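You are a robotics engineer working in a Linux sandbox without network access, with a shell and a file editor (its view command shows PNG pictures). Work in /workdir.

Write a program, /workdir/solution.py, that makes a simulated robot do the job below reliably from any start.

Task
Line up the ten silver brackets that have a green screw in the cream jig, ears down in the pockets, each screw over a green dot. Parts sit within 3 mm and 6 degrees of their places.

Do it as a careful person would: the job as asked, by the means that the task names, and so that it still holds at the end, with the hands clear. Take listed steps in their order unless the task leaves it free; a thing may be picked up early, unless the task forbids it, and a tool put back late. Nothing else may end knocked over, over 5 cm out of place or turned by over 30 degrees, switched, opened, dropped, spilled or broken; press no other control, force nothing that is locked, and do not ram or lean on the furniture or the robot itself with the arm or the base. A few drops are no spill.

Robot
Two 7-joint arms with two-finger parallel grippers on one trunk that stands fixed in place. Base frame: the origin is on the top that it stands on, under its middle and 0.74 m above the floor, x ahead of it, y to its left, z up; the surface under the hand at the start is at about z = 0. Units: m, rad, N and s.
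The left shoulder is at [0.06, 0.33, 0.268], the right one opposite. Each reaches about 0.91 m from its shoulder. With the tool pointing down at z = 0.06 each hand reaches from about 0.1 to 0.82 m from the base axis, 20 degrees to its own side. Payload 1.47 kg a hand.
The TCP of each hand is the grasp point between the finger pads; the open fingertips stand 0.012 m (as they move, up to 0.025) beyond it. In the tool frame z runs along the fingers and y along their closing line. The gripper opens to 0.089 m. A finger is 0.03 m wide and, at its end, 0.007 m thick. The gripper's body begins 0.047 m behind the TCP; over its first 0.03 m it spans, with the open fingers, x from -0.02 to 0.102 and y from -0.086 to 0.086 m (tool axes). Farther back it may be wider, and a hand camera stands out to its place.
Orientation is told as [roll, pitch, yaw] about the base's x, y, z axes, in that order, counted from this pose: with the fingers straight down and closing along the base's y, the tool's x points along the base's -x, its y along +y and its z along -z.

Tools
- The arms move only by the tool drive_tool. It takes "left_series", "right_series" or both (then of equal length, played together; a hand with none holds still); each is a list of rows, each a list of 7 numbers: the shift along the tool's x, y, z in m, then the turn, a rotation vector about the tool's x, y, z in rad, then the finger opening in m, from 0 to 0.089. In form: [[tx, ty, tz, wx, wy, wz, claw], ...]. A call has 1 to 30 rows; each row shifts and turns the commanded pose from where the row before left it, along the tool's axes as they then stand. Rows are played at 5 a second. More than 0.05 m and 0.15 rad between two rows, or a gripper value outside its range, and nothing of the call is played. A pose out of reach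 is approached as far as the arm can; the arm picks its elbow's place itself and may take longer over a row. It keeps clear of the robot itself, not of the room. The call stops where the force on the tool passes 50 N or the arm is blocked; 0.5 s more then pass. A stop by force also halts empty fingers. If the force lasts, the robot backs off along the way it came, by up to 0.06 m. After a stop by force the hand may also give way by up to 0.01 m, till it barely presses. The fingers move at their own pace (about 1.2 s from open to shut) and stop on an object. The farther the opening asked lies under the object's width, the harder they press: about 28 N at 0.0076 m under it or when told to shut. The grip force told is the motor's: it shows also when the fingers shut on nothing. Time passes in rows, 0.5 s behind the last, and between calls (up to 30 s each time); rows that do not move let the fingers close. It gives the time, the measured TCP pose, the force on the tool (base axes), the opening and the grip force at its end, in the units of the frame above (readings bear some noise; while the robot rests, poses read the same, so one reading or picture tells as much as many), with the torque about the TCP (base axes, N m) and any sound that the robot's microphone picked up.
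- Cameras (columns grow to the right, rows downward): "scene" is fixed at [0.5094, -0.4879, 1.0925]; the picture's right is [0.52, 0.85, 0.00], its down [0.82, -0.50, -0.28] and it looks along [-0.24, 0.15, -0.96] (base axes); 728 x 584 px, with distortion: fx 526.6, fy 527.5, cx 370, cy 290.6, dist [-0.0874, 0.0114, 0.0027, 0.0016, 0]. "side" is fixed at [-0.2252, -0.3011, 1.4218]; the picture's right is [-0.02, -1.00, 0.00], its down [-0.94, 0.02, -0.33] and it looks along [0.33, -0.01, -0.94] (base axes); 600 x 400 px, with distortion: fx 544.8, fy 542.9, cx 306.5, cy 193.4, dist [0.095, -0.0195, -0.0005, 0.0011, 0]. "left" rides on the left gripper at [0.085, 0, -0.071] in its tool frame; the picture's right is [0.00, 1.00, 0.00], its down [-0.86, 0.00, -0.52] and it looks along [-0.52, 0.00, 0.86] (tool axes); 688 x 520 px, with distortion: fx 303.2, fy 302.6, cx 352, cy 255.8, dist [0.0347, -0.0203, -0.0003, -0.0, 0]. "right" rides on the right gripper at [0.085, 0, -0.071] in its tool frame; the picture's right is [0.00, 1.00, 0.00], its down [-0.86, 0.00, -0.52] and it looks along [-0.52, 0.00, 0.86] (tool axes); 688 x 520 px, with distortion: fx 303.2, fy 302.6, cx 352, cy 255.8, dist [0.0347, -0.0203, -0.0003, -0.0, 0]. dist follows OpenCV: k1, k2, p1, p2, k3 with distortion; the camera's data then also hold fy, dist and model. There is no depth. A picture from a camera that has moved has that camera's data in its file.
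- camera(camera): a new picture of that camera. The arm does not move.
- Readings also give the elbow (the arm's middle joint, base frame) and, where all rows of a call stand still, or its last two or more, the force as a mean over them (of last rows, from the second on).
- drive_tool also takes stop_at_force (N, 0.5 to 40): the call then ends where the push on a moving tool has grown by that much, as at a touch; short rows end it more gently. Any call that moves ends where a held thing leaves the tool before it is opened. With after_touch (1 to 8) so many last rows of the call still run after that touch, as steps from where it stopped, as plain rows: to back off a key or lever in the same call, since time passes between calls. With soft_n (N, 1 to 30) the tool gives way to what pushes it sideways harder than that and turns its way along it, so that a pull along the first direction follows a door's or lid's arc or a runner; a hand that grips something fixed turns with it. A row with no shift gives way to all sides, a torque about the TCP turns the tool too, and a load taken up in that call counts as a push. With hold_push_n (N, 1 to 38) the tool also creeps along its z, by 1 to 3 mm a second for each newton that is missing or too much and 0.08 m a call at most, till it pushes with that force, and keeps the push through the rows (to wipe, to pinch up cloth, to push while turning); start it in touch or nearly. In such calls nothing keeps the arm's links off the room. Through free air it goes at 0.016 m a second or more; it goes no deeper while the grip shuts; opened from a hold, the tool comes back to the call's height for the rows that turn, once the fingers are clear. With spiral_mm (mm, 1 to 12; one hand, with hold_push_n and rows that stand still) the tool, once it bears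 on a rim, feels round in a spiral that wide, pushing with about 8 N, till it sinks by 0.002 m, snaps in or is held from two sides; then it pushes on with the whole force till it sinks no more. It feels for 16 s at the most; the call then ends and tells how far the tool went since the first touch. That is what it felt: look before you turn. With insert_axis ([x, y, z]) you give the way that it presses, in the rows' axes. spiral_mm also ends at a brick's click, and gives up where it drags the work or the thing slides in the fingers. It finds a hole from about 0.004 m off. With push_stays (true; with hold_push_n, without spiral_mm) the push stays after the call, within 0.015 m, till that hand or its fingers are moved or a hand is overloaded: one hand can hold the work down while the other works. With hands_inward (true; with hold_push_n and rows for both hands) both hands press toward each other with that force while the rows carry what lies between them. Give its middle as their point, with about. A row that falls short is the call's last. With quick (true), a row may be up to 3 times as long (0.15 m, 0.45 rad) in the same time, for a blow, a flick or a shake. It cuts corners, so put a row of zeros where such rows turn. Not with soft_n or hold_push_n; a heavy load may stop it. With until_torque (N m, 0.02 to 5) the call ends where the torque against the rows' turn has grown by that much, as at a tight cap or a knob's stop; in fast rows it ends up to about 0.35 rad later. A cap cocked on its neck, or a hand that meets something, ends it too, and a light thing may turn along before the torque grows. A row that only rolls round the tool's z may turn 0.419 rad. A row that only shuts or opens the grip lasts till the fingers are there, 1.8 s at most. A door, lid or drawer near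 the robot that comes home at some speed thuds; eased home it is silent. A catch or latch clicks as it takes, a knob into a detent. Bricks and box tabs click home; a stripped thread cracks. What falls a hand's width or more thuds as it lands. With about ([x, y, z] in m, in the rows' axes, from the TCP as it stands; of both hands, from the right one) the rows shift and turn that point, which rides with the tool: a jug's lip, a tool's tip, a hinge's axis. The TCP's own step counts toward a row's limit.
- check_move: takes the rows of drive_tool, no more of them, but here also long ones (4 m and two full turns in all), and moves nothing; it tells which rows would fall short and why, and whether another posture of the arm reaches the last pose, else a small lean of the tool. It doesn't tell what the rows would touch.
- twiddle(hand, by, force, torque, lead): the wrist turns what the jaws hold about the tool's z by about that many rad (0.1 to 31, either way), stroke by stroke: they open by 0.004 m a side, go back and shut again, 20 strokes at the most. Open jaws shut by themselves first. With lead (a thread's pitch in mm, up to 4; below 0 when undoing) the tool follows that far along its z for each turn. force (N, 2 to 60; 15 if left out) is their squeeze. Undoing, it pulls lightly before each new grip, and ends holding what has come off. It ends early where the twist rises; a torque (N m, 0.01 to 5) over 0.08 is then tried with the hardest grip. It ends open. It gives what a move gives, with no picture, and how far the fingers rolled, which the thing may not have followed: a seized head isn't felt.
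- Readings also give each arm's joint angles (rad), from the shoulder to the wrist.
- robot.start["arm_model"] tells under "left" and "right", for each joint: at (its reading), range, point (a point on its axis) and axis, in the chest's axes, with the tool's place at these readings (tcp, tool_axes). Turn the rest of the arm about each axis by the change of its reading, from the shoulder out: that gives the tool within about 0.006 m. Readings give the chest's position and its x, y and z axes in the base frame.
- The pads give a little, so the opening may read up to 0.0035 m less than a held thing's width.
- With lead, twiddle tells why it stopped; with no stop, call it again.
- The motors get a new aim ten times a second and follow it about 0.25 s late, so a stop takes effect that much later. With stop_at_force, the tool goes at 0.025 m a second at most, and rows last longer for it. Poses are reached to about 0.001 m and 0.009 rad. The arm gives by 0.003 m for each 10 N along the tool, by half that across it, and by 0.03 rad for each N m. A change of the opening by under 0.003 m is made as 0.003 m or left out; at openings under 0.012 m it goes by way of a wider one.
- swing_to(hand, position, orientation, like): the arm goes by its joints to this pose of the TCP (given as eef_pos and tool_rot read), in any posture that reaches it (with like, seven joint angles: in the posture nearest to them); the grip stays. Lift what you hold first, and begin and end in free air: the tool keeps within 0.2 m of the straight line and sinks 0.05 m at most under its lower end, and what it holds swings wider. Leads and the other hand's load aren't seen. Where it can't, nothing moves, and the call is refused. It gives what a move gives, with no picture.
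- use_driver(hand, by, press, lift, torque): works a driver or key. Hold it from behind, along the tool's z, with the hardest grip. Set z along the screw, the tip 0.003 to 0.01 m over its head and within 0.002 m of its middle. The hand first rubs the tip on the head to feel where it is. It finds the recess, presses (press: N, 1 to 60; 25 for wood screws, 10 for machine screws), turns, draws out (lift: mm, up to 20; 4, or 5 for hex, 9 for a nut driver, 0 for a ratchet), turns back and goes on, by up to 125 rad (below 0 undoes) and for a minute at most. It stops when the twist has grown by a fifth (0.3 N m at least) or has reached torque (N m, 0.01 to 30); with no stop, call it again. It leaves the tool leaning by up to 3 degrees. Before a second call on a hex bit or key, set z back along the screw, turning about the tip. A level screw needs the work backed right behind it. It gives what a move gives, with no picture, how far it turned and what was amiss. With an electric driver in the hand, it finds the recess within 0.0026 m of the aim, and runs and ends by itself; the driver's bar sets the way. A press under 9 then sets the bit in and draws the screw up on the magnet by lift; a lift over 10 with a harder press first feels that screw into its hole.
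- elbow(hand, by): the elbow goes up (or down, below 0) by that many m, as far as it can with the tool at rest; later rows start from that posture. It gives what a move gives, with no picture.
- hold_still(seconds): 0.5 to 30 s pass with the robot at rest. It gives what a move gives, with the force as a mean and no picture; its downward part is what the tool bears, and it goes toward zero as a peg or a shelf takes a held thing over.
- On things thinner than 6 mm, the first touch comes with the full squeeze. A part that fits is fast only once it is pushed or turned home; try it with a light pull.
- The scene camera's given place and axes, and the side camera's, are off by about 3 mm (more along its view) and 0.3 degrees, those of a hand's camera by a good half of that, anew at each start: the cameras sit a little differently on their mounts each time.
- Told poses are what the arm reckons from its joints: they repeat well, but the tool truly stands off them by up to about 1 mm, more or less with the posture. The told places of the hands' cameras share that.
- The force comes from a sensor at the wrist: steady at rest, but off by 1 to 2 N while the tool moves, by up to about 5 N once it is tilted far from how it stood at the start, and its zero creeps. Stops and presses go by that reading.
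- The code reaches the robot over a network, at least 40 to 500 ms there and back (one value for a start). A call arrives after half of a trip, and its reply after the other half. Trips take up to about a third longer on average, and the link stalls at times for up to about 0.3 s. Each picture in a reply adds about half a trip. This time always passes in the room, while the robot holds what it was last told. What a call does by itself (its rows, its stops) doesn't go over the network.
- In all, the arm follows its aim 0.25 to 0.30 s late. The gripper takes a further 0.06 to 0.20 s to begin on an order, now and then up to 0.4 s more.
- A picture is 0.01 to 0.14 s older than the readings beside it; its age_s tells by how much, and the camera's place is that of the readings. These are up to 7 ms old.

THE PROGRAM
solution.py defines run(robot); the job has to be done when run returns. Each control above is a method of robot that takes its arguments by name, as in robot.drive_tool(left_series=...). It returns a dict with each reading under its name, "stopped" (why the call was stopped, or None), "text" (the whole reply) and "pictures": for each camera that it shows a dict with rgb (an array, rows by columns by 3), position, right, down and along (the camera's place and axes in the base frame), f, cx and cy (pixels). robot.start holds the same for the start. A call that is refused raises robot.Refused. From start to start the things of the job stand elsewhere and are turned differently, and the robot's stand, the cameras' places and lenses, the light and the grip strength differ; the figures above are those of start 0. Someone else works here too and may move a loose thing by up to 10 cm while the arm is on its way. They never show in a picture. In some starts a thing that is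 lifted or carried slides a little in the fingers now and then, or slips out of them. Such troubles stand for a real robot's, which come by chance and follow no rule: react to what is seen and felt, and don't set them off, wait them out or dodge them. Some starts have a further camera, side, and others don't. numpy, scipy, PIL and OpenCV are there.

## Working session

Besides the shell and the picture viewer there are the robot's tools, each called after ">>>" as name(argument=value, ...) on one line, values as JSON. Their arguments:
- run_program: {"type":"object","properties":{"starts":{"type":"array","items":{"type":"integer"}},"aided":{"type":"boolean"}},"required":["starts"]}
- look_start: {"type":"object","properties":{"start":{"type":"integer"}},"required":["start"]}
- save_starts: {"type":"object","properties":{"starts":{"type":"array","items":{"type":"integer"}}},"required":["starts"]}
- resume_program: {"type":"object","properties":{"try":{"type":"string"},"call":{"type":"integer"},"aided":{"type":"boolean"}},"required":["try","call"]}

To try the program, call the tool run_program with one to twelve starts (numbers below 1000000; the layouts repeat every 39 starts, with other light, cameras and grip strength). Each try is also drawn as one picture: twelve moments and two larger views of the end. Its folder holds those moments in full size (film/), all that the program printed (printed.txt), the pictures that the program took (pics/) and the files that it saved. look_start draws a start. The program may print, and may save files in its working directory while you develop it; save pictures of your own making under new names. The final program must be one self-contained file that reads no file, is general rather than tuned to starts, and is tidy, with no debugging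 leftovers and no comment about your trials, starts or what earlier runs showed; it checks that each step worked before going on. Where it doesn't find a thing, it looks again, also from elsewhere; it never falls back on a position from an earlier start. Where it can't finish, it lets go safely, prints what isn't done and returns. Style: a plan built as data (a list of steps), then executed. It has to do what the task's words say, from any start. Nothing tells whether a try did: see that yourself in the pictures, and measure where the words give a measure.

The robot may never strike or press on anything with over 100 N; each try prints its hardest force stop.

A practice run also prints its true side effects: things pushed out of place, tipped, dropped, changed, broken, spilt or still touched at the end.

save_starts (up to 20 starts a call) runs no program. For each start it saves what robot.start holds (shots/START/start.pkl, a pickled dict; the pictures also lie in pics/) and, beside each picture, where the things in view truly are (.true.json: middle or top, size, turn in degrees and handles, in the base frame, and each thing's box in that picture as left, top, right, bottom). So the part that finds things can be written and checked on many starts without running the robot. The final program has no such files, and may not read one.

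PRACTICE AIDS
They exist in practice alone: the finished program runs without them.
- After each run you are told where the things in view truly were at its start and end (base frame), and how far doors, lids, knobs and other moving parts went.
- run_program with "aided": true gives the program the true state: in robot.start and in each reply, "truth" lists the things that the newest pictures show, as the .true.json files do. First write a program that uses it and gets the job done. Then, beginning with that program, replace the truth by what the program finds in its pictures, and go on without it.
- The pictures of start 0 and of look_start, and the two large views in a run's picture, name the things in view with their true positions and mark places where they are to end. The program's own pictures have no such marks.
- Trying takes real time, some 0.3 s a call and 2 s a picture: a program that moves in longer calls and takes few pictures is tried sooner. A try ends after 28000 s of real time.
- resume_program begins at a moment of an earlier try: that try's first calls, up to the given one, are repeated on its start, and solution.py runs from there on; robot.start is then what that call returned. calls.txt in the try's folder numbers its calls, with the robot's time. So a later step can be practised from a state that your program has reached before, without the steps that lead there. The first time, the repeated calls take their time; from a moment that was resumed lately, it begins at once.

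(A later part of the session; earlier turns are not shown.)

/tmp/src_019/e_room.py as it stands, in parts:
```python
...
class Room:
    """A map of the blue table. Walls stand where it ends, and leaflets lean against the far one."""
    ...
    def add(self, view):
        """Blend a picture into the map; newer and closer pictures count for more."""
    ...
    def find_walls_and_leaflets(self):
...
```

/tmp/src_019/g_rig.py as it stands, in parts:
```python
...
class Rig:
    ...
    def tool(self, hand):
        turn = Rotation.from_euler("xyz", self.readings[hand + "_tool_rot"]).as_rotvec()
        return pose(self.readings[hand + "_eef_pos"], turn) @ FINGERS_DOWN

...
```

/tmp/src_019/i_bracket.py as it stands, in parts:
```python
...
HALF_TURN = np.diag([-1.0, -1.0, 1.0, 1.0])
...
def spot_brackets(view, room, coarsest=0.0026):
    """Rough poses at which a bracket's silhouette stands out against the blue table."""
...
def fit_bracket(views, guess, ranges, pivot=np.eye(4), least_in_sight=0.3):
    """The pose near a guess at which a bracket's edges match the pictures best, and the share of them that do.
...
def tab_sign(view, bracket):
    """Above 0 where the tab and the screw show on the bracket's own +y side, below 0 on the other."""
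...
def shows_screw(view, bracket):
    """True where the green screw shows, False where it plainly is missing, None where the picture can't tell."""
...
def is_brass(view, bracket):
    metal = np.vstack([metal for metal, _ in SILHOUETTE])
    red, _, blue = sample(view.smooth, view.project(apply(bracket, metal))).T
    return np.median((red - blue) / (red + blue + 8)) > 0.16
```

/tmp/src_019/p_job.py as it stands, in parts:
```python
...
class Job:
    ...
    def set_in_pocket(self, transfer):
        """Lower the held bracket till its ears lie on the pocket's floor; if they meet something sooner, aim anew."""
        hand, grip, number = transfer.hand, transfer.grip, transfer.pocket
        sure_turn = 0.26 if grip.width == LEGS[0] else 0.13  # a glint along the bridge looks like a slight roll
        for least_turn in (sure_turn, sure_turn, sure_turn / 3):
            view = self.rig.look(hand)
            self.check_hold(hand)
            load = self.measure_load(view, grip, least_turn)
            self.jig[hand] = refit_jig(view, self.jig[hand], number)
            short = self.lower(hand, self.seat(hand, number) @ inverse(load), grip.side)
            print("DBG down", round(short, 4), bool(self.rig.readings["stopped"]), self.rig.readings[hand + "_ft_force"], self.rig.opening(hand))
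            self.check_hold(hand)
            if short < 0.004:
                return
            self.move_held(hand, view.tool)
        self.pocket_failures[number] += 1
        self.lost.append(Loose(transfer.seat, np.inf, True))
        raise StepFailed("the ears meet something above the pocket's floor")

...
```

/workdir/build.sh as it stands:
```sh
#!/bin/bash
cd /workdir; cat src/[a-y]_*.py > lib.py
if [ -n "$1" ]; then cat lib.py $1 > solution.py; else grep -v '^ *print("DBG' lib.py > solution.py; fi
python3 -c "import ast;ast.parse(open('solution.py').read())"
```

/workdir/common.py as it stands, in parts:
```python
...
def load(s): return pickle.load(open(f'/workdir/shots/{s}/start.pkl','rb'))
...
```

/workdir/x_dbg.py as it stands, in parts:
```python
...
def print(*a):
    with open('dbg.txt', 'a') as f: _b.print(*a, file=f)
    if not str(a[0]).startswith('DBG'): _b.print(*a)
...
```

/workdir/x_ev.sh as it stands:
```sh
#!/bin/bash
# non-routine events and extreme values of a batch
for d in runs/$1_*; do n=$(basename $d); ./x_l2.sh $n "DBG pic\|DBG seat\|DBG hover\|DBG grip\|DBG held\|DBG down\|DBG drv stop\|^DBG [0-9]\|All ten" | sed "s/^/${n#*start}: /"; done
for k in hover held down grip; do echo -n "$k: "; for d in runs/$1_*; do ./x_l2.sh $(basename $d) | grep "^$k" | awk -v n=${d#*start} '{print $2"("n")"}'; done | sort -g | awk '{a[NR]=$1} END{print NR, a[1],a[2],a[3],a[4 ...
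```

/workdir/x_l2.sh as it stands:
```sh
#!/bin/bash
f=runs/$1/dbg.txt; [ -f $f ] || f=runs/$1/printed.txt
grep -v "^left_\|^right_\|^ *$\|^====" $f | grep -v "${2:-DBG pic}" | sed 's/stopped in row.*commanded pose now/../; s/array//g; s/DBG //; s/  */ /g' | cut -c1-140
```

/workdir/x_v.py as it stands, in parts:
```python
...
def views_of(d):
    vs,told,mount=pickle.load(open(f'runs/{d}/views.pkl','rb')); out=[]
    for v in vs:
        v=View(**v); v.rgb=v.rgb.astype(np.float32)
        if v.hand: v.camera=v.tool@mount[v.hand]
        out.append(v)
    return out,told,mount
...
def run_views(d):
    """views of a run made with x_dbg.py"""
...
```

>>> run_program(starts=[198,199,200,201,202,203,204,1205,2212,3333,4444,5555])

```text
start 198: the program ran to its end; ended at 487 s after 331 calls; force stops 0; side effects: none; picture: runs/020_start198/film.png
truly, at the start (base frame, m): zinc bracket middle [0.328, 0.23, 0.01], turned 89.0 degrees; zinc bracket middle [0.561, 0.154, 0.01], turned -180.0 degrees; zinc bracket middle [0.491, 0.291, 0.01], turned -141.0 degrees; zinc bracket middle [0.039, 0.123, 0.01], turned -119.0 degrees; zinc bracket middle [0.425, -0.05, 0.01], turned -82.0 degrees; zinc bracket middle [0.435, -0.176, 0.01], turned -35.0 degrees; zinc bracket middle [0.42, -0.283, 0.01], turned -14.0 degrees; zinc bracket middle [0.363, -0.485, 0.01], turned -16.0 degrees; zinc bracket middle [0.554, -0.489, 0.01], turned -37.0 degrees; zinc bracket middle [0.218, -0.379, 0.01], turned 37.0 degrees; bare zinc bracket middle [0.455, 0.058, 0.01], turned 3.0 degrees; bare zinc bracket middle [0.455, -0.357, 0.01], turned 171.0 degrees; leaflet middle [0.625, -0.118, 0.133], turned -91.0 degrees; socket face middle [0.305, 0.343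, 0.009], turned 5.0 degrees
truly, at the end (base frame, m): zinc bracket middle [0.299, 0.073, 0.018], turned 0.0 degrees; zinc bracket middle [0.299, -0.006, 0.018], turned 0.0 degrees; zinc bracket middle [0.301, -0.047, 0.018], turned 0.0 degrees; zinc bracket middle [0.3, 0.034, 0.018], turned 0.0 degrees; zinc bracket middle [0.3, -0.286, 0.018], turned 0.0 degrees; zinc bracket middle [0.3, -0.247, 0.018], turned 0.0 degrees; zinc bracket middle [0.3, -0.206, 0.018], turned 0.0 degrees; zinc bracket middle [0.3, -0.126, 0.018], turned 0.0 degrees; zinc bracket middle [0.299, -0.087, 0.018], turned 0.0 degrees; zinc bracket middle [0.3, -0.167, 0.018], turned 0.0 degrees; socket face middle [0.305, 0.343, 0.009], turned 5.0 degrees
All ten brackets lie in their pockets.

start 199: the program ran to its end; ended at 449 s after 335 calls; force stops 0; side effects: none; picture: runs/020_start199/film.png
truly, at the start (base frame, m): zinc bracket middle [0.167, 0.15, 0.01], turned -180.0 degrees; zinc bracket middle [0.33, 0.22, 0.01], turned -70.0 degrees; zinc bracket middle [0.438, 0.243, 0.01], turned -161.0 degrees; zinc bracket middle [0.128, -0.068, 0.01], turned 101.0 degrees; zinc bracket middle [0.45, -0.122, 0.01], turned -106.0 degrees; zinc bracket middle [0.603, -0.454, 0.01], turned 129.0 degrees; zinc bracket middle [0.334, -0.434, 0.01], turned -47.0 degrees; zinc bracket middle [0.139, -0.441, 0.01], turned -108.0 degrees; zinc bracket middle [0.471, -0.447, 0.01], turned 176.0 degrees; zinc bracket middle [0.167, -0.235, 0.01], turned 170.0 degrees; bare zinc bracket middle [0.455, 0.058, 0.01], turned 3.0 degrees; leaflet middle [0.639, -0.107, 0.133], turned -90.0 degrees; bare zinc bracket middle [0.455, -0.357, 0.01], turned 171.0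 degrees; socket face middle [0.305, 0.343, 0.009], turned 5.0 degrees
truly, at the end (base frame, m): zinc bracket middle [0.3, 0.074, 0.018], turned 0.0 degrees; zinc bracket middle [0.3, 0.033, 0.018], turned 0.0 degrees; zinc bracket middle [0.3, -0.007, 0.018], turned 0.0 degrees; zinc bracket middle [0.301, -0.247, 0.018], turned 0.0 degrees; zinc bracket middle [0.3, -0.286, 0.018], turned 0.0 degrees; zinc bracket middle [0.299, -0.047, 0.018], turned 0.0 degrees; zinc bracket middle [0.301, -0.167, 0.018], turned 0.0 degrees; zinc bracket middle [0.3, -0.126, 0.018], turned 0.0 degrees; zinc bracket middle [0.3, -0.087, 0.018], turned 0.0 degrees; zinc bracket middle [0.3, -0.206, 0.018], turned 0.0 degrees; socket face middle [0.305, 0.343, 0.009], turned 5.0 degrees
All ten brackets lie in their pockets.

start 200: the program ran to its end; ended at 576 s after 398 calls; force stops 0; side effects: none; picture: runs/020_start200/film.png
truly, at the start (base frame, m): zinc bracket middle [0.154, 0.069, 0.01], turned 83.0 degrees; zinc bracket middle [0.432, 0.266, 0.01], turned -167.0 degrees; zinc bracket middle [0.551, 0.292, 0.01], turned -100.0 degrees; zinc bracket middle [0.503, 0.171, 0.01], turned 174.0 degrees; zinc bracket middle [0.238, 0.233, 0.01], turned 71.0 degrees; zinc bracket middle [0.456, -0.119, 0.01], turned 155.0 degrees; zinc bracket middle [0.473, -0.524, 0.01], turned -11.0 degrees; zinc bracket middle [0.364, -0.446, 0.01], turned -4.0 degrees; zinc bracket middle [0.21, -0.461, 0.01], turned 128.0 degrees; zinc bracket middle [0.088, -0.151, 0.01], turned 35.0 degrees; bare zinc bracket middle [0.455, 0.058, 0.01], turned 3.0 degrees; leaflet middle [0.639, -0.101, 0.133], turned -88.0 degrees; bare zinc bracket middle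 [0.455, -0.357, 0.01], turned 171.0 degrees; socket face middle [0.305, 0.343, 0.009], turned 5.0 degrees
truly, at the end (base frame, m): zinc bracket middle [0.3, 0.073, 0.018], turned 0.0 degrees; zinc bracket middle [0.299, -0.047, 0.018], turned 0.0 degrees; zinc bracket middle [0.3, -0.087, 0.018], turned 1.0 degrees; zinc bracket middle [0.3, 0.033, 0.018], turned 0.0 degrees; zinc bracket middle [0.3, -0.006, 0.018], turned 0.0 degrees; zinc bracket middle [0.299, -0.286, 0.018], turned 0.0 degrees; zinc bracket middle [0.3, -0.166, 0.018], turned 0.0 degrees; zinc bracket middle [0.3, -0.207, 0.018], turned 0.0 degrees; zinc bracket middle [0.3, -0.127, 0.018], turned 0.0 degrees; zinc bracket middle [0.299, -0.247, 0.018], turned 0.0 degrees; socket face middle [0.305, 0.343, 0.009], turned 5.0 degrees
All ten brackets lie in their pockets.

start 201: the program ran to its end; ended at 598 s after 364 calls; force stops 0; side effects: none; picture: runs/020_start201/film.png
truly, at the start (base frame, m): zinc bracket middle [0.11, -0.011, 0.01], turned 131.0 degrees; zinc bracket middle [0.233, -0.038, 0.01], turned -61.0 degrees; zinc bracket middle [0.081, -0.191, 0.01], turned 44.0 degrees; zinc bracket middle [0.568, -0.037, 0.01], turned 19.0 degrees; zinc bracket middle [0.407, -0.445, 0.01], turned -122.0 degrees; zinc bracket middle [0.386, -0.722, 0.01], turned 68.0 degrees; zinc bracket middle [0.274, -0.811, 0.01], turned -162.0 degrees; zinc bracket middle [0.058, -0.478, 0.01], turned -70.0 degrees; zinc bracket middle [0.077, -0.607, 0.01], turned 8.0 degrees; zinc bracket middle [0.139, -0.423, 0.01], turned 91.0 degrees; bare zinc bracket middle [0.405, -0.192, 0.01], turned 3.0 degrees; socket face middle [0.255, 0.093, 0.009],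 turned 5.0 degrees; wall plate middle [0.38, 0.208, 0.021], turned -90.0 degrees; leaflet middle [0.582, -0.371, 0.133], turned -87.0 degrees
truly, at the end (base frame, m): zinc bracket middle [0.25, -0.297, 0.018], turned 0.0 degrees; zinc bracket middle [0.25, -0.337, 0.018], turned 0.0 degrees; zinc bracket middle [0.25, -0.416, 0.018], turned 0.0 degrees; zinc bracket middle [0.251, -0.217, 0.018], turned -1.0 degrees; zinc bracket middle [0.25, -0.497, 0.018], turned 1.0 degrees; zinc bracket middle [0.25, -0.256, 0.018], turned 0.0 degrees; zinc bracket middle [0.25, -0.177, 0.018], turned 0.0 degrees; zinc bracket middle [0.25, -0.457, 0.018], turned 0.0 degrees; zinc bracket middle [0.25, -0.377, 0.018], turned 0.0 degrees; zinc bracket middle [0.251, -0.537, 0.018], turned 0.0 degrees; brass contact middle [0.23, 0.273, 0.015], turned 0.0 degrees; brass contact middle [0.23, 0.243, 0.015], turned 0.0 degrees
seat bracket 3 of 10: the bracket left the fingers
seat bracket 9 of 10: the bracket is no longer where it was seen
All ten brackets lie in their pockets.

start 202: the program ran to its end; ended at 587 s after 398 calls; force stops 0; side effects: none; picture: runs/020_start202/film.png
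truly, at the start (base frame, m): zinc bracket middle [0.13, 0.003, 0.01], turned 43.0 degrees; zinc bracket middle [0.335, -0.22, 0.01], turned 177.0 degrees; zinc bracket middle [0.444, -0.001, 0.01], turned -93.0 degrees; zinc bracket middle [0.005, -0.143, 0.01], turned -155.0 degrees; zinc bracket middle [0.351, 0.02, 0.01], turned 38.0 degrees; zinc bracket middle [0.325, -0.408, 0.01], turned -170.0 degrees; zinc bracket middle [0.351, -0.469, 0.01], turned -1.0 degrees; zinc bracket middle [0.486, -0.611, 0.01], turned 180.0 degrees; zinc bracket middle [0.305, -0.732, 0.01], turned -22.0 degrees; zinc bracket middle [0.059, -0.679, 0.01], turned -122.0 degrees; leaflet middle [0.541, -0.318, 0.133], turned -92.0 degrees; bare zinc bracket middle [0.355, -0.557, 0.01], turned 171.0 degrees; bare zinc bracket middle [0.355, -0.142, 0.01], turned 3.0 degrees; socket face middle [0.205, 0.143, 0.009], turned 5.0 degrees; wall plate middle [0.33, 0.258, 0.021], turned -90.0 degrees
truly, at the end (base frame, m): zinc bracket middle [0.2, -0.127, 0.018], turned 0.0 degrees; zinc bracket middle [0.2, -0.487, 0.018], turned 1.0 degrees; zinc bracket middle [0.2, -0.326, 0.018], turned 0.0 degrees; zinc bracket middle [0.201, -0.366, 0.018], turned 0.0 degrees; zinc bracket middle [0.2, -0.167, 0.018], turned 0.0 degrees; zinc bracket middle [0.199, -0.447, 0.018], turned 0.0 degrees; zinc bracket middle [0.2, -0.406, 0.018], turned 0.0 degrees; zinc bracket middle [0.2, -0.248, 0.018], turned 0.0 degrees; zinc bracket middle [0.2, -0.207, 0.018], turned 0.0 degrees; zinc bracket middle [0.2, -0.287, 0.018], turned 0.0 degrees; tinned contact middle [0.18, 0.263, 0.015], turned 0.0 degrees; tinned contact middle [0.18, 0.233, 0.015], turned 0.0 degrees
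All ten brackets lie in their pockets.

start 203: the program ran to its end; ended at 493 s after 320 calls; force stops 0; side effects: none; picture: runs/020_start203/film.png
truly, at the start (base frame, m): zinc bracket middle [0.21, 0.24, 0.01], turned -151.0 degrees; zinc bracket middle [0.611, 0.183, 0.01], turned 120.0 degrees; zinc bracket middle [0.351, 0.206, 0.01], turned 87.0 degrees; zinc bracket middle [0.451, 0.174, 0.01], turned -172.0 degrees; zinc bracket middle [0.447, -0.098, 0.01], turned -48.0 degrees; zinc bracket middle [0.472, -0.253, 0.01], turned -110.0 degrees; zinc bracket middle [0.175, -0.273, 0.01], turned -52.0 degrees; zinc bracket middle [0.475, -0.442, 0.01], turned 14.0 degrees; zinc bracket middle [0.373, -0.455, 0.01], turned 105.0 degrees; zinc bracket middle [0.16, -0.495, 0.01], turned -129.0 degrees; bare zinc bracket middle [0.455, 0.058, 0.01], turned 3.0 degrees; leaflet middle [0.639, -0.107, 0.133], turned -90.0 degrees; bare zinc bracket middle [0.455, -0.357, 0.01], turned 171.0 degrees; socket face middle [0.305, 0.343, 0.009], turned 5.0 degrees; wall plate middle [0.43, 0.458, 0.021], turned -90.0 degrees
truly, at the end (base frame, m): zinc bracket middle [0.299, -0.007, 0.018], turned 0.0 degrees; zinc bracket middle [0.301, -0.047, 0.018], turned 0.0 degrees; zinc bracket middle [0.3, 0.074, 0.018], turned 0.0 degrees; zinc bracket middle [0.3, 0.033, 0.018], turned 0.0 degrees; zinc bracket middle [0.299, -0.286, 0.018], turned 0.0 degrees; zinc bracket middle [0.299, -0.207, 0.018], turned 0.0 degrees; zinc bracket middle [0.3, -0.246, 0.018], turned 0.0 degrees; zinc bracket middle [0.3, -0.128, 0.018], turned 0.0 degrees; zinc bracket middle [0.299, -0.167, 0.018], turned 0.0 degrees; zinc bracket middle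 [0.299, -0.086, 0.018], turned 0.0 degrees; socket face middle [0.305, 0.343, 0.009], turned 5.0 degrees
All ten brackets lie in their pockets.

start 204: the program ran to its end; ended at 485 s after 342 calls; force stops 0; side effects: none; picture: runs/020_start204/film.png
truly, at the start (base frame, m): zinc bracket middle [0.092, 0.231, 0.01], turned -165.0 degrees; zinc bracket middle [0.226, 0.322, 0.01], turned 3.0 degrees; zinc bracket middle [0.379, 0.245, 0.01], turned -114.0 degrees; zinc bracket middle [0.147, 0.037, 0.01], turned 73.0 degrees; zinc bracket middle [0.412, 0.014, 0.01], turned 0.0 degrees; zinc bracket middle [0.419, -0.108, 0.01], turned 164.0 degrees; zinc bracket middle [0.175, -0.409, 0.01], turned -151.0 degrees; zinc bracket middle [0.309, -0.394, 0.01], turned 151.0 degrees; zinc bracket middle [0.053, -0.217, 0.01], turned -18.0 degrees; zinc bracket middle [0.46, -0.397, 0.01], turned -139.0 degrees; bare zinc bracket middle [0.405, -0.307, 0.01], turned 171.0 degrees; leaflet middle [0.592, -0.004, 0.133], turned -90.0 degrees; bare zinc bracket middle [0.405, 0.108, 0.01], turned 3.0 degrees
truly, at the end (base frame, m): zinc bracket middle [0.25, 0.043, 0.018], turned 0.0 degrees; zinc bracket middle [0.25, -0.036, 0.018], turned 0.0 degrees; zinc bracket middle [0.25, 0.003, 0.018], turned 0.0 degrees; zinc bracket middle [0.25, 0.123, 0.018], turned 0.0 degrees; zinc bracket middle [0.25, 0.084, 0.018], turned 0.0 degrees; zinc bracket middle [0.25, -0.237, 0.018], turned 0.0 degrees; zinc bracket middle [0.25, -0.116, 0.018], turned 0.0 degrees; zinc bracket middle [0.25, -0.156, 0.018], turned 0.0 degrees; zinc bracket middle [0.25, -0.196, 0.018], turned 0.0 degrees; zinc bracket middle [0.25, -0.077, 0.018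], turned 0.0 degrees; socket face middle [0.255, 0.393, 0.009], turned 5.0 degrees
seat bracket 2 of 10: the bracket does not show in its pocket
All ten brackets lie in their pockets.

start 1205: the program ran to its end; ended at 490 s after 336 calls; force stops 0; side effects: none; picture: runs/020_start1205/film.png
truly, at the start (base frame, m): zinc bracket middle [0.134, 0.166, 0.01], turned 29.0 degrees; zinc bracket middle [-0.009, 0.207, 0.01], turned 55.0 degrees; zinc bracket middle [0.578, 0.259, 0.01], turned 19.0 degrees; zinc bracket middle [0.364, 0.194, 0.01], turned 179.0 degrees; zinc bracket middle [0.305, 0.313, 0.01], turned 8.0 degrees; zinc bracket middle [0.387, -0.199, 0.01], turned -98.0 degrees; zinc bracket middle [0.398, -0.007, 0.01], turned -71.0 degrees; zinc bracket middle [0.293, -0.473, 0.01], turned -173.0 degrees; zinc bracket middle [0.273, -0.378, 0.01], turned -131.0 degrees; zinc bracket middle [0.084, -0.192, 0.01], turned 74.0 degrees; leaflet middle [0.585, -0.078, 0.133], turned -88.0 degrees; bare zinc bracket middle [0.405, 0.108, 0.01], turned 3.0 degrees; socket face middle [0.255, 0.393, 0.009], turned 5.0 degrees; bare zinc bracket middle [0.405, -0.307, 0.01], turned 171.0 degrees; wall plate middle [0.38, 0.508, 0.021], turned -90.0 degrees; tinned contact middle [0.23, 0.483, 0.015], turned 0.0 degrees
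truly, at the end (base frame, m): zinc bracket middle [0.249, 0.123, 0.018], turned 1.0 degrees; zinc bracket middle [0.251, 0.044, 0.018], turned 0.0 degrees; zinc bracket middle [0.251, -0.036, 0.018], turned 0.0 degrees; zinc bracket middle [0.249, 0.083, 0.018], turned 0.0 degrees; zinc bracket middle [0.251, 0.003, 0.018], turned 0.0 degrees; zinc bracket middle [0.25, -0.197, 0.018], turned 0.0 degrees; zinc bracket middle [0.25, -0.236, 0.018], turned 0.0 degrees; zinc bracket middle [0.25, -0.077, 0.018], turned 0.0 degrees; zinc bracket middle [0.251, -0.118, 0.018], turned 0.0 degrees; zinc bracket middle [0.251, -0.157, 0.018], turned 0.0 degrees; socket face middle [0.255, 0.393, 0.009], turned 5.0 degrees
All ten brackets lie in their pockets.

start 2212: the program ran to its end; ended at 510 s after 348 calls; force stops 0; side effects: none; picture: runs/020_start2212/film.png
truly, at the start (base frame, m): zinc bracket middle [0.166, -0.286, 0.01], turned -58.0 degrees; zinc bracket middle [0.135, -0.022, 0.01], turned -121.0 degrees; zinc bracket middle [0.421, -0.016, 0.01], turned -146.0 degrees; zinc bracket middle [0.469, 0.098, 0.01], turned -118.0 degrees; zinc bracket middle [0.446, -0.221, 0.01], turned 36.0 degrees; zinc bracket middle [0.428, -0.364, 0.01], turned 91.0 degrees; zinc bracket middle [0.153, -0.49, 0.01], turned -118.0 degrees; zinc bracket middle [0.392, -0.692, 0.01], turned -139.0 degrees; zinc bracket middle [0.549, -0.697, 0.01], turned 121.0 degrees; zinc bracket middle [0.215, -0.685, 0.01], turned -142.0 degrees; bare zinc bracket middle [0.455, -0.142, 0.01], turned 3.0 degrees; leaflet middle [0.638, -0.28, 0.133], turned -92.0 degrees; socket face middle [0.305, 0.143, 0.009], turned 5.0 degrees; wall plate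 middle [0.43, 0.258, 0.021], turned -90.0 degrees; tinned contact middle [0.28, 0.233, 0.015], turned 0.0 degrees; tinned contact middle [0.28, 0.263, 0.015], turned 0.0 degrees
truly, at the end (base frame, m): zinc bracket middle [0.299, -0.486, 0.018], turned 0.0 degrees; zinc bracket middle [0.299, -0.287, 0.018], turned 0.0 degrees; zinc bracket middle [0.299, -0.326, 0.018], turned 0.0 degrees; zinc bracket middle [0.3, -0.127, 0.018], turned 0.0 degrees; zinc bracket middle [0.3, -0.407, 0.018], turned 1.0 degrees; zinc bracket middle [0.3, -0.447, 0.018], turned 0.0 degrees; zinc bracket middle [0.299, -0.366, 0.018], turned 0.0 degrees; zinc bracket middle [0.299, -0.207, 0.018], turned 0.0 degrees; zinc bracket middle [0.299, -0.166, 0.018], turned 0.0 degrees; zinc bracket middle [0.299, -0.246, 0.018], turned 0.0 degrees; brass contact middle [0.28, 0.323, 0.015], turned 0.0 degrees; brass contact middle [0.28, 0.293, 0.015], turned 0.0 degrees; tinned contact middle [0.28, 0.263, 0.015], turned 0.0 degrees
All ten brackets lie in their pockets.

start 3333: the program ran to its end; ended at 483 s after 337 calls; force stops 0; side effects: none; picture: runs/020_start3333/film.png
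truly, at the start (base frame, m): zinc bracket middle [0.079, 0.158, 0.01], turned -96.0 degrees; zinc bracket middle [0.255, 0.285, 0.01], turned -81.0 degrees; zinc bracket middle [0.418, 0.365, 0.01], turned 26.0 degrees; zinc bracket middle [0.502, 0.216, 0.01], turned -5.0 degrees; zinc bracket middle [0.424, 0.021, 0.01], turned -176.0 degrees; zinc bracket middle [0.389, -0.139, 0.01], turned -31.0 degrees; zinc bracket middle [0.41, -0.227, 0.01], turned -10.0 degrees; zinc bracket middle [0.427, -0.476, 0.01], turned -93.0 degrees; zinc bracket middle [0.289, -0.377, 0.01], turned 56.0 degrees; zinc bracket middle [0.27, -0.512, 0.01], turned 7.0 degrees; bare zinc bracket middle [0.405, 0.108, 0.01], turned 3.0 degrees; bare zinc bracket middle [0.405, -0.307, 0.01], turned 171.0 degrees; leaflet middle [0.589, -0.057, 0.133], turned -90.0 degrees; socket face middle [0.255, 0.393, 0.009], turned 5.0 degrees
truly, at the end (base frame, m): zinc bracket middle [0.249, 0.083, 0.018], turned 0.0 degrees; zinc bracket middle [0.249, 0.043, 0.018], turned 0.0 degrees; zinc bracket middle [0.25, -0.037, 0.018], turned -1.0 degrees; zinc bracket middle [0.25, 0.003, 0.018], turned 0.0 degrees; zinc bracket middle [0.249, 0.123, 0.018], turned 1.0 degrees; zinc bracket middle [0.25, -0.237, 0.018], turned 0.0 degrees; zinc bracket middle [0.25, -0.197, 0.018], turned 0.0 degrees; zinc bracket middle [0.25, -0.117, 0.018], turned 0.0 degrees; zinc bracket middle [0.249, -0.156, 0.018], turned 0.0 degrees; zinc bracket middle [0.25, -0.077, 0.018], turned 0.0 degrees; socket face middle [0.255, 0.393, 0.009], turned 5.0 degrees
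All ten brackets lie in their pockets.

start 4444: the program ran to its end; ended at 557 s after 320 calls; force stops 0; side effects: none; picture: runs/020_start4444/film.png
truly, at the start (base frame, m): zinc bracket middle [0.193, -0.145, 0.01], turned 90.0 degrees; zinc bracket middle [0.083, 0.101, 0.01], turned -64.0 degrees; zinc bracket middle [0.265, 0.094, 0.01], turned 149.0 degrees; zinc bracket middle [0.465, 0.208, 0.01], turned 174.0 degrees; zinc bracket middle [0.519, 0.061, 0.01], turned -18.0 degrees; zinc bracket middle [0.169, -0.38, 0.01], turned 55.0 degrees; zinc bracket middle [0.451, -0.26, 0.01], turned 77.0 degrees; zinc bracket middle [0.589, -0.572, 0.01], turned 124.0 degrees; zinc bracket middle [0.275, -0.525, 0.01], turned -174.0 degrees; zinc bracket middle [0.232, -0.619, 0.01], turned 137.0 degrees; bare zinc bracket middle [0.455, -0.042, 0.01], turned 3.0 degrees; leaflet middle [0.643, -0.228, 0.133], turned -91.0 degrees; socket face middle [0.305, 0.243, 0.009], turned 5.0 degrees
truly, at the end (base frame, m): zinc bracket middle [0.3, -0.387, 0.018], turned 0.0 degrees; zinc bracket middle [0.3, -0.107, 0.018], turned 0.0 degrees; zinc bracket middle [0.301, -0.027, 0.018], turned 0.0 degrees; zinc bracket middle [0.299, -0.147, 0.018], turned 0.0 degrees; zinc bracket middle [0.3, -0.068, 0.018], turned 0.0 degrees; zinc bracket middle [0.3, -0.307, 0.018], turned 0.0 degrees; zinc bracket middle [0.3, -0.346, 0.018], turned 0.0 degrees; zinc bracket middle [0.299, -0.187, 0.018], turned 0.0 degrees; zinc bracket middle [0.3, -0.268, 0.018], turned 0.0 degrees; zinc bracket middle [0.3, -0.227, 0.018], turned 1.0 degrees; tinned contact middle [0.28, 0.333, 0.015], turned 0.0 degrees; tinned contact middle [0.28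, 0.363, 0.015], turned 0.0 degrees; brass contact middle [0.28, 0.393, 0.015], turned 0.0 degrees
All ten brackets lie in their pockets.

start 5555: the program ran to its end; ended at 477 s after 325 calls; force stops 0; side effects: none; picture: runs/020_start5555/film.png
truly, at the start (base frame, m): zinc bracket middle [0.591, -0.037, 0.01], turned 105.0 degrees; zinc bracket middle [0.161, -0.15, 0.01], turned 99.0 degrees; zinc bracket middle [0.253, -0.053, 0.01], turned -85.0 degrees; zinc bracket middle [0.402, -0.114, 0.01], turned -152.0 degrees; zinc bracket middle [0.451, -0.327, 0.01], turned 16.0 degrees; zinc bracket middle [0.14, -0.488, 0.01], turned 136.0 degrees; zinc bracket middle [0.302, -0.657, 0.01], turned -170.0 degrees; zinc bracket middle [0.443, -0.429, 0.01], turned -127.0 degrees; zinc bracket middle [0.126, -0.639, 0.01], turned 68.0 degrees; zinc bracket middle [0.444, -0.775, 0.01], turned -116.0 degrees; socket face middle [0.305, 0.043, 0.009], turned 5.0 degrees; bare zinc bracket middle [0.455, -0.242, 0.01], turned 3.0 degrees; wall plate middle [0.43, 0.158, 0.021], turned -90.0 degrees; tinned contact middle [0.28, 0.133, 0.015], turned 0.0 degrees; tinned contact middle [0.28, 0.163, 0.015], turned 0.0 degrees; brass contact middle [0.28, 0.193, 0.015], turned 0.0 degrees
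truly, at the end (base frame, m): zinc bracket middle [0.3, -0.226, 0.018], turned 0.0 degrees; zinc bracket middle [0.3, -0.386, 0.018], turned 0.0 degrees; zinc bracket middle [0.3, -0.308, 0.018], turned 0.0 degrees; zinc bracket middle [0.3, -0.347, 0.018], turned 0.0 degrees; zinc bracket middle [0.301, -0.547, 0.018], turned 0.0 degrees; zinc bracket middle [0.3, -0.507, 0.018], turned 0.0 degrees; zinc bracket middle [0.3, -0.467, 0.018], turned 0.0 degrees; zinc bracket middle [0.3, -0.587, 0.018], turned 0.0 degrees; zinc bracket middle [0.3, -0.426, 0.018], turned 0.0 degrees; zinc bracket middle [0.299, -0.266, 0.018], turned 0.0 degrees
All ten brackets lie in their pockets.
```

```bash
cd /workdir && ./x_ev.sh 020 2>&1 | cut -c1-150 | head -40; ./x_l2.sh 020_start204 "XXXX" | grep -B10 -A12 "does not show"; ./x_l2.sh 020_start201 | grep -B6 -A5 "left the fingers"; for s in 200 202; do echo "$s: $(grep -c 'DBG pic' runs/020_start$s/dbg.txt) pics;" $(./x_l2.sh 020_start$s | grep -E "^[0-9.]+ (left|right)" | cut -d' ' -f1 | tr '\n' ' '); done
```

```text
201: seat bracket 3 of 10: the bracket left the fingers
201: lost [ 0.059 -0.477 0.046] -70 213.3
201: found 3 0.89 (([ 0.062 , -0.4868, 0.01 ]), ([ 0., -0., -58.]))
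201: seat bracket 9 of 10: the bracket is no longer where it was seen
204: seat bracket 2 of 10: the bracket does not show in its pocket
204: lost [ 0.25 -0.196 0.009] 0 173.2
204: found 3 0.72 (([ 0.2491, -0.1954, 0.0186]), ([ 1., -0., 0.]))
hover: 121 0.74(202) 0.77(202) 0.78(203) 0.78(203) .. 0.95(2212) 0.95(5555) 0.96(198)
held: 122 0.53(2212) 0.54(2212) 0.58(201) 0.6(2212) .. 0.91(5555) 0.97(1205) 1.0(198)
down: 122 -0.0008(202) -0.0005(201) -0.0005(201) -0.0004(201) .. 0.0014(1205) 0.0048(201) 0.0054(2212)
grip: 121 -0.0011(202) -0.001(202) -0.0009(198) -0.0009(201) .. 0.001(198) 0.0011(1205) 0.0013(2212)
seat 0.75 [0.6 0.3 0.1] 0.004 0.94
145.8 right 1 0.066 [0. 0. 1.] -30.0 3.7 [ 0.051 -0.218] [ 0.249 -0.196 0.008] [0. 0. 0.]
pic 19 153.7
hover 0.88 [ 0.0526 -0.2172 0.0009] -17.3 0.0019 0.0 True
grip -0.0003 0.0673 27.3 [-0.2, 0.5, -0.6]
pic 20 165.0
held 0.71 [-0.8 0.2 0.6] [0. 0. 0.]
down 0.0007 False [-0.3, -1.8, 0.4] 0.0673
pic 21 173.2
seat 0.52 [0.2 0.8 0.3] 0.005 0.93
seat bracket 2 of 10: the bracket does not show in its pocket
lost [ 0.25 -0.196 0.009] 0 173.2
pic 22 178.2
pic 23 183.1
pic 24 189.8
found 3 0.72 (([ 0.2491, -0.1954, 0.0186]), ([ 1., -0., 0.]))
189.8 right 2 0.066 [0. 0. 1.] 0.0 0.9 [ 0.308 -0.393] [ 0.249 -0.157 0.008] [0. 0. 0.]
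pic 25 213.9
hover 0.9 [ 0.3084 -0.3934 0.0004] 151.0 0.0007 0.0 True
grip 0.0006 0.0673 27.9 [0.0, 0.7, 1.0]
pic 26 227.5
held 0.8 [0.6 0.1 4.7] [0. 0. 0.]
drv stop [-0.2 -0.6 -1. ] [-0.1 -0. 0.1] .. l [0.1, 0.3, 0.8] 0.0673
down -0.0004 False [0.3, 0.4, 1.1] 0.0671
seat 0.87 [-0.3 -0.9 0.1] 0.01 0.0
196.5 right 2 0.0116 [0. 0. 1.] 0.0 2.5 [ 0.059 -0.478] [ 0.25 -0.456 0.008] [0. 0. 0.]
hover 0.86 [ 5.880e-02 -4.779e-01 1.000e-04] -69.6 0.0002 0.0 True
grip -0.0009 0.0112 22.4 [0.1, -0.3, 0.3]
drv stop [-0.5 -0.1 -0.5] [0. 0. 0.2] stopped in row 3 (right hand): the held thing left the tool; the commanded pose is now the measured on
seat bracket 3 of 10: the bracket left the fingers
lost [ 0.059 -0.477 0.046] -70 213.3
found 3 0.89 (([ 0.062 , -0.4868, 0.01 ]), ([ 0., -0., -58.]))
236.4 right 2 0.066 [0. 0. 1.] -15.0 1.5 [ 0.062 -0.487] [ 0.25 -0.456 0.008] [0. 0. 0.]
hover 0.93 [ 6.200e-02 -4.871e-01 2.000e-04] -57.5 0.0003 0.0 True
grip 0.0002 0.0671 26.9 [0.3, 0.1, 0.1]
200: 60 pics; 129.0 160.1 191.0 220.6 254.2 285.8 333.9 421.9 450.6 519.2
202: 53 pics; 155.0 195.9 225.6 254.9 304.5 348.9 391.5 445.1 481.3 523.9
```

```bash
cd /workdir && ./x_l2.sh 020_start200 "XXXX" | sed -n '/^333.9/,/^519.2/p' | tr '\n' ';' | cut -c1-2200; echo; python3 - <<'E'
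import pickle,numpy as np
vs,_,_=pickle.load(open('/workdir/runs/020_start200/views.pkl','rb'))
for i,v in enumerate(vs):
    if 350<v['time']<520: print(i,v['time'],v['hand'],v['tool'][:3,3].round(2),end=' | ')
E
./x_l2.sh 020_start2212 | grep -B4 -A3 "down 0.0054"; ./x_l2.sh 020_start2212 | grep "held 0.5"
```

```text
333.9 right 1 0.066 [0. 0. 1.] 0.0 2.0 [ 0.088 -0.151] [ 0.299 -0.246 0.008] [0. 0. 0.];pic 35 352.5;hover 0.85 [ 0.0878 -0.1518 0.0005] 35.4 0.001 0.0 True;grip 0.0008 0.0671 26.7 [0.1, 0.0, 0.2];pic 36 366.7;held 0.85 [-0.1 0.1 1.8] [-0. -0. -0.];down 0.0001 False [0.0, -0.1, -0.2] 0.0671;pic 37 375.4;seat 0.86 [-0.7 -0.2 0.4] 0.003 0.0;pic 38 390.3;pic 39 394.8;pic 40 402.2;pic 41 411.3;pic 42 415.1;pic 43 421.9;421.9 right 2 0.066 [0. 0. 1.] 0.0 0.7 [ 0.364 -0.446] [ 0.299 -0.206 0.008] [0. 0. 0.];pic 44 429.9;hover 0.81 [ 0.3643 -0.4464 0.0011] -3.7 0.0011 0.0 True;grip -0.0001 0.0671 26.7 [0.0, 0.1, 0.7];pic 45 441.8;held 0.85 [-0.9 0. 1.4] [ 0. -0. 0.];down 0.0006 False [0.3, -0.1, -0.5] 0.0671;pic 46 450.6;seat 0.85 [ 0.6 -0.6 0.3] 0.004 0.0;450.6 right 3 0.066 [0. 0. 1.] 0.0 1.0 [ 0.474 -0.523] [ 0.3 -0.166 0.008] [0. 0. 0.];pic 47 460.6;hover 0.82 [ 0.474 -0.5236 0.0009] -10.3 0.001 0.0 True;grip -0.0001 0.0671 26.7 [0.2, 0.0, -0.4];pic 48 474.2;held 0.8 [-0.6 0.1 0.9] [-0. 0. -0.];down 0.0009 False [0.4, -1.8, -0.2] 0.0671;pic 49 484.1;seat 0.59 [0.6 0.7 0.6] 0.002 0.92;pic 50 494.0;pic 51 497.7;pic 52 505.1;pic 53 515.4;pic 54 519.2;519.2 right 4 0.066 [0. 0. 1.] 0.0 1.4 [ 0.211 -0.462] [ 0.3 -0.126 0.008] [0. 0. 0.];

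35 352.5 right [ 0.09 -0.15  0.07] | 36 366.7 right [ 0.3  -0.25  0.07] | 37 375.4 right [ 0.3  -0.25  0.07] | 38 390.3 left [0.23 0.42 0.34] | 39 394.8 left [0.23 0.2  0.34] | 40 402.2 left [0.23 0.18 0.34] | 41 411.3 right [ 0.23 -0.24  0.34] | 42 415.1 right [ 0.23 -0.46  0.34] | 43 421.9 right [ 0.35 -0.46  0.07] | 44 429.9 right [ 0.36 -0.45  0.07] | 45 441.8 right [ 0.3  -0.21  0.07] | 46 450.6 right [ 0.3  -0.21  0.07] | 47 460.6 right [ 0.47 -0.52  0.07] | 48 474.2 right [ 0.3  -0.17  0.07] | 49 484.1 right [ 0.3  -0.16  0.07] | 50 494.0 left [0.42 0.45 0.34] | 51 497.7 left [0.42 0.23 0.34] | 52 505.1 left [0.42 0.21 0.34] | 53 515.4 right [ 0.42 -0.21  0.34] | 54 519.2 right [ 0.42 -0.43  0.34] | hover 0.93 [ 0.5487 -0.6981 0.0017] 120.7 0.0018 0.0 True
grip 0.0013 0.0672 26.5 [0.3, -0.5, 0.7]
held 0.54 [-0.9 -0. 3.6] [ -0. -15.6 0. ]
drv stop [ 1.4 0.3 -5.2] [-0. -0.2 0. ] .. l [0.3, -0.5, 0.9] 0.0672
down 0.0054 True [0.3, -0.5, 0.9] 0.0672
held 0.53 [-0.9 0. 6.1] [-0. -0. -0.]
down 0.0003 False [0.3, -0.2, 1.9] 0.0672
seat 0.67 [-1. 1.6 1.4] 0.0 0.97
held 0.54 [-0.9 -0. 3.6] [ -0. -15.6 0. ]
held 0.53 [-0.9 0. 6.1] [-0. -0. -0.]
```

```bash
cd /workdir && cat > x_s200.py <<'E'
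from x_v import *
vs,told,mount=run_views('020_start200')
room=Room()
for v in vs[:6]: room.add(v)
room.find_walls_and_leaflets(); print(room.far,room.right,room.left)
ims=[]
for i in list(range(0,14))+[41,42,43,53,54]:
    v=vs[i]; out=[]
    for g in spot_brackets(v,room):
        f,s=fit_bracket([v],g,(0.003,0.003,0,0,0,0.06))
        if f[1,3]<-0.3: out.append((f[:2,3].round(2).tolist(),round(s,2),int(is_brass(v,f)),shows_screw(v,f if tab_sign(v,f)>0 else f@HALF_TURN),round(abs(tab_sign(v,f)),1)))
    print(i,v.hand,v.tool[:3,3].round(2),out)
cv2.imwrite('t.png',np.hstack([vs[i].rgb.astype(np.uint8) for i in (4,54)])[...,::-1])
E
python3 x_s200.py | sed 's/np.float64//g; s/np.float32//g' | cut -c1-260
```

```text
0.7400000000000009 -0.6200000000000123 1.194999999999949
0 left [0.3  0.4  0.34] []
1 left [0.3  0.18 0.34] []
2 left [0.3  0.16 0.34] []
3 right [ 0.3  -0.26  0.34] [([0.46, -0.36], (0.67), 0, None, (1.0))]
4 right [ 0.3  -0.48  0.34] [([0.47, -0.52], (0.57), 0, True, (1.3)), ([0.21, -0.46], (0.54), 0, True, (1.3)), ([0.46, -0.36], (0.58), 0, None, (0.5))]
5 left [0.29 0.01 0.07] []
6 left [0.31 0.   0.11] []
7 left [ 0.33 -0.    0.07] []
8 left [0.31 0.01 0.11] []
9 right [ 0.29 -0.19  0.07] []
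10 right [ 0.31 -0.2   0.11] [([0.46, -0.36], (0.78), 0, None, (0.9))]
11 right [ 0.33 -0.2   0.07] [([0.46, -0.36], (0.78), 0, None, (0.2))]
12 right [ 0.31 -0.19  0.11] []
13 right [ 0.1  -0.17  0.07] []
41 right [ 0.23 -0.24  0.34] [([0.46, -0.36], (0.75), 0, False, (1.0))]
42 right [ 0.23 -0.46  0.34] [([0.47, -0.53], (0.63), 0, True, (1.7)), ([0.45, -0.36], (0.64), 0, None, (0.5)), ([0.36, -0.45], (0.59), 0, None, (0.4))]
43 right [ 0.35 -0.46  0.07] [([0.36, -0.45], (0.85), 0, True, (2.0)), ([0.47, -0.52], (0.77), 0, True, (1.9))]
53 right [ 0.42 -0.21  0.34] []
54 right [ 0.42 -0.43  0.34] [([0.21, -0.46], (0.75), 0, True, (1.4))]
```

View /workdir/t.png

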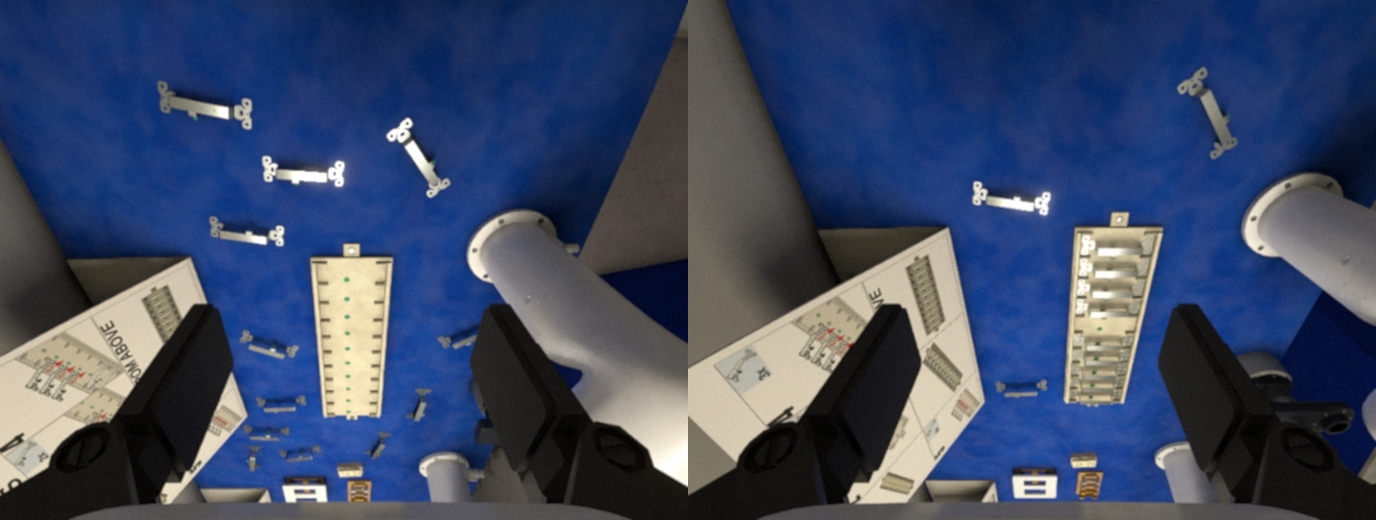

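```bash
cd /workdir && sed -i 's|sure_turn = 0.26 if grip.width == LEGS\[0\] else 0.13  # a glint along the bridge looks like a slight roll|sure_turn = 0.4 if grip.width == LEGS[0] else 0.13  # a glint along the bridge looks like a roll|; s|(sure_turn, sure_turn, sure_turn / 3)|(sure_turn, sure_turn, 0.05)|' src/p_job.py && grep -n "sure_turn" src/p_job.py && ./build.sh && cp -r src /tmp/src_021 && cp solution.py /tmp/solution_final.py && wc -l solution.py && echo "DBG: $(grep -c DBG solution.py)"; awk 'length>120' solution.py | wc -l; grep -n "print(\|open(\|pickle\|truth" solution.py; grep -n -i "trial\|earlier\| start [0-9]\|run [0-9]" solution.py; python3 -m pyflakes solution.py 2>&1 | head
```

```text
360:        sure_turn = 0.4 if grip.width == LEGS[0] else 0.13  # a glint along the bridge looks like a roll
361:        for least_turn in (sure_turn, sure_turn, 0.05):
1845 solution.py
DBG: 0
0
1827:            print(f"{step.name}: {failure}")
1843:            print("Not done:", "; ".join(left.name for left in plan[index:]))
1845:    print("All ten brackets lie in their pockets.")
python3.13: No module named pyflakes
```

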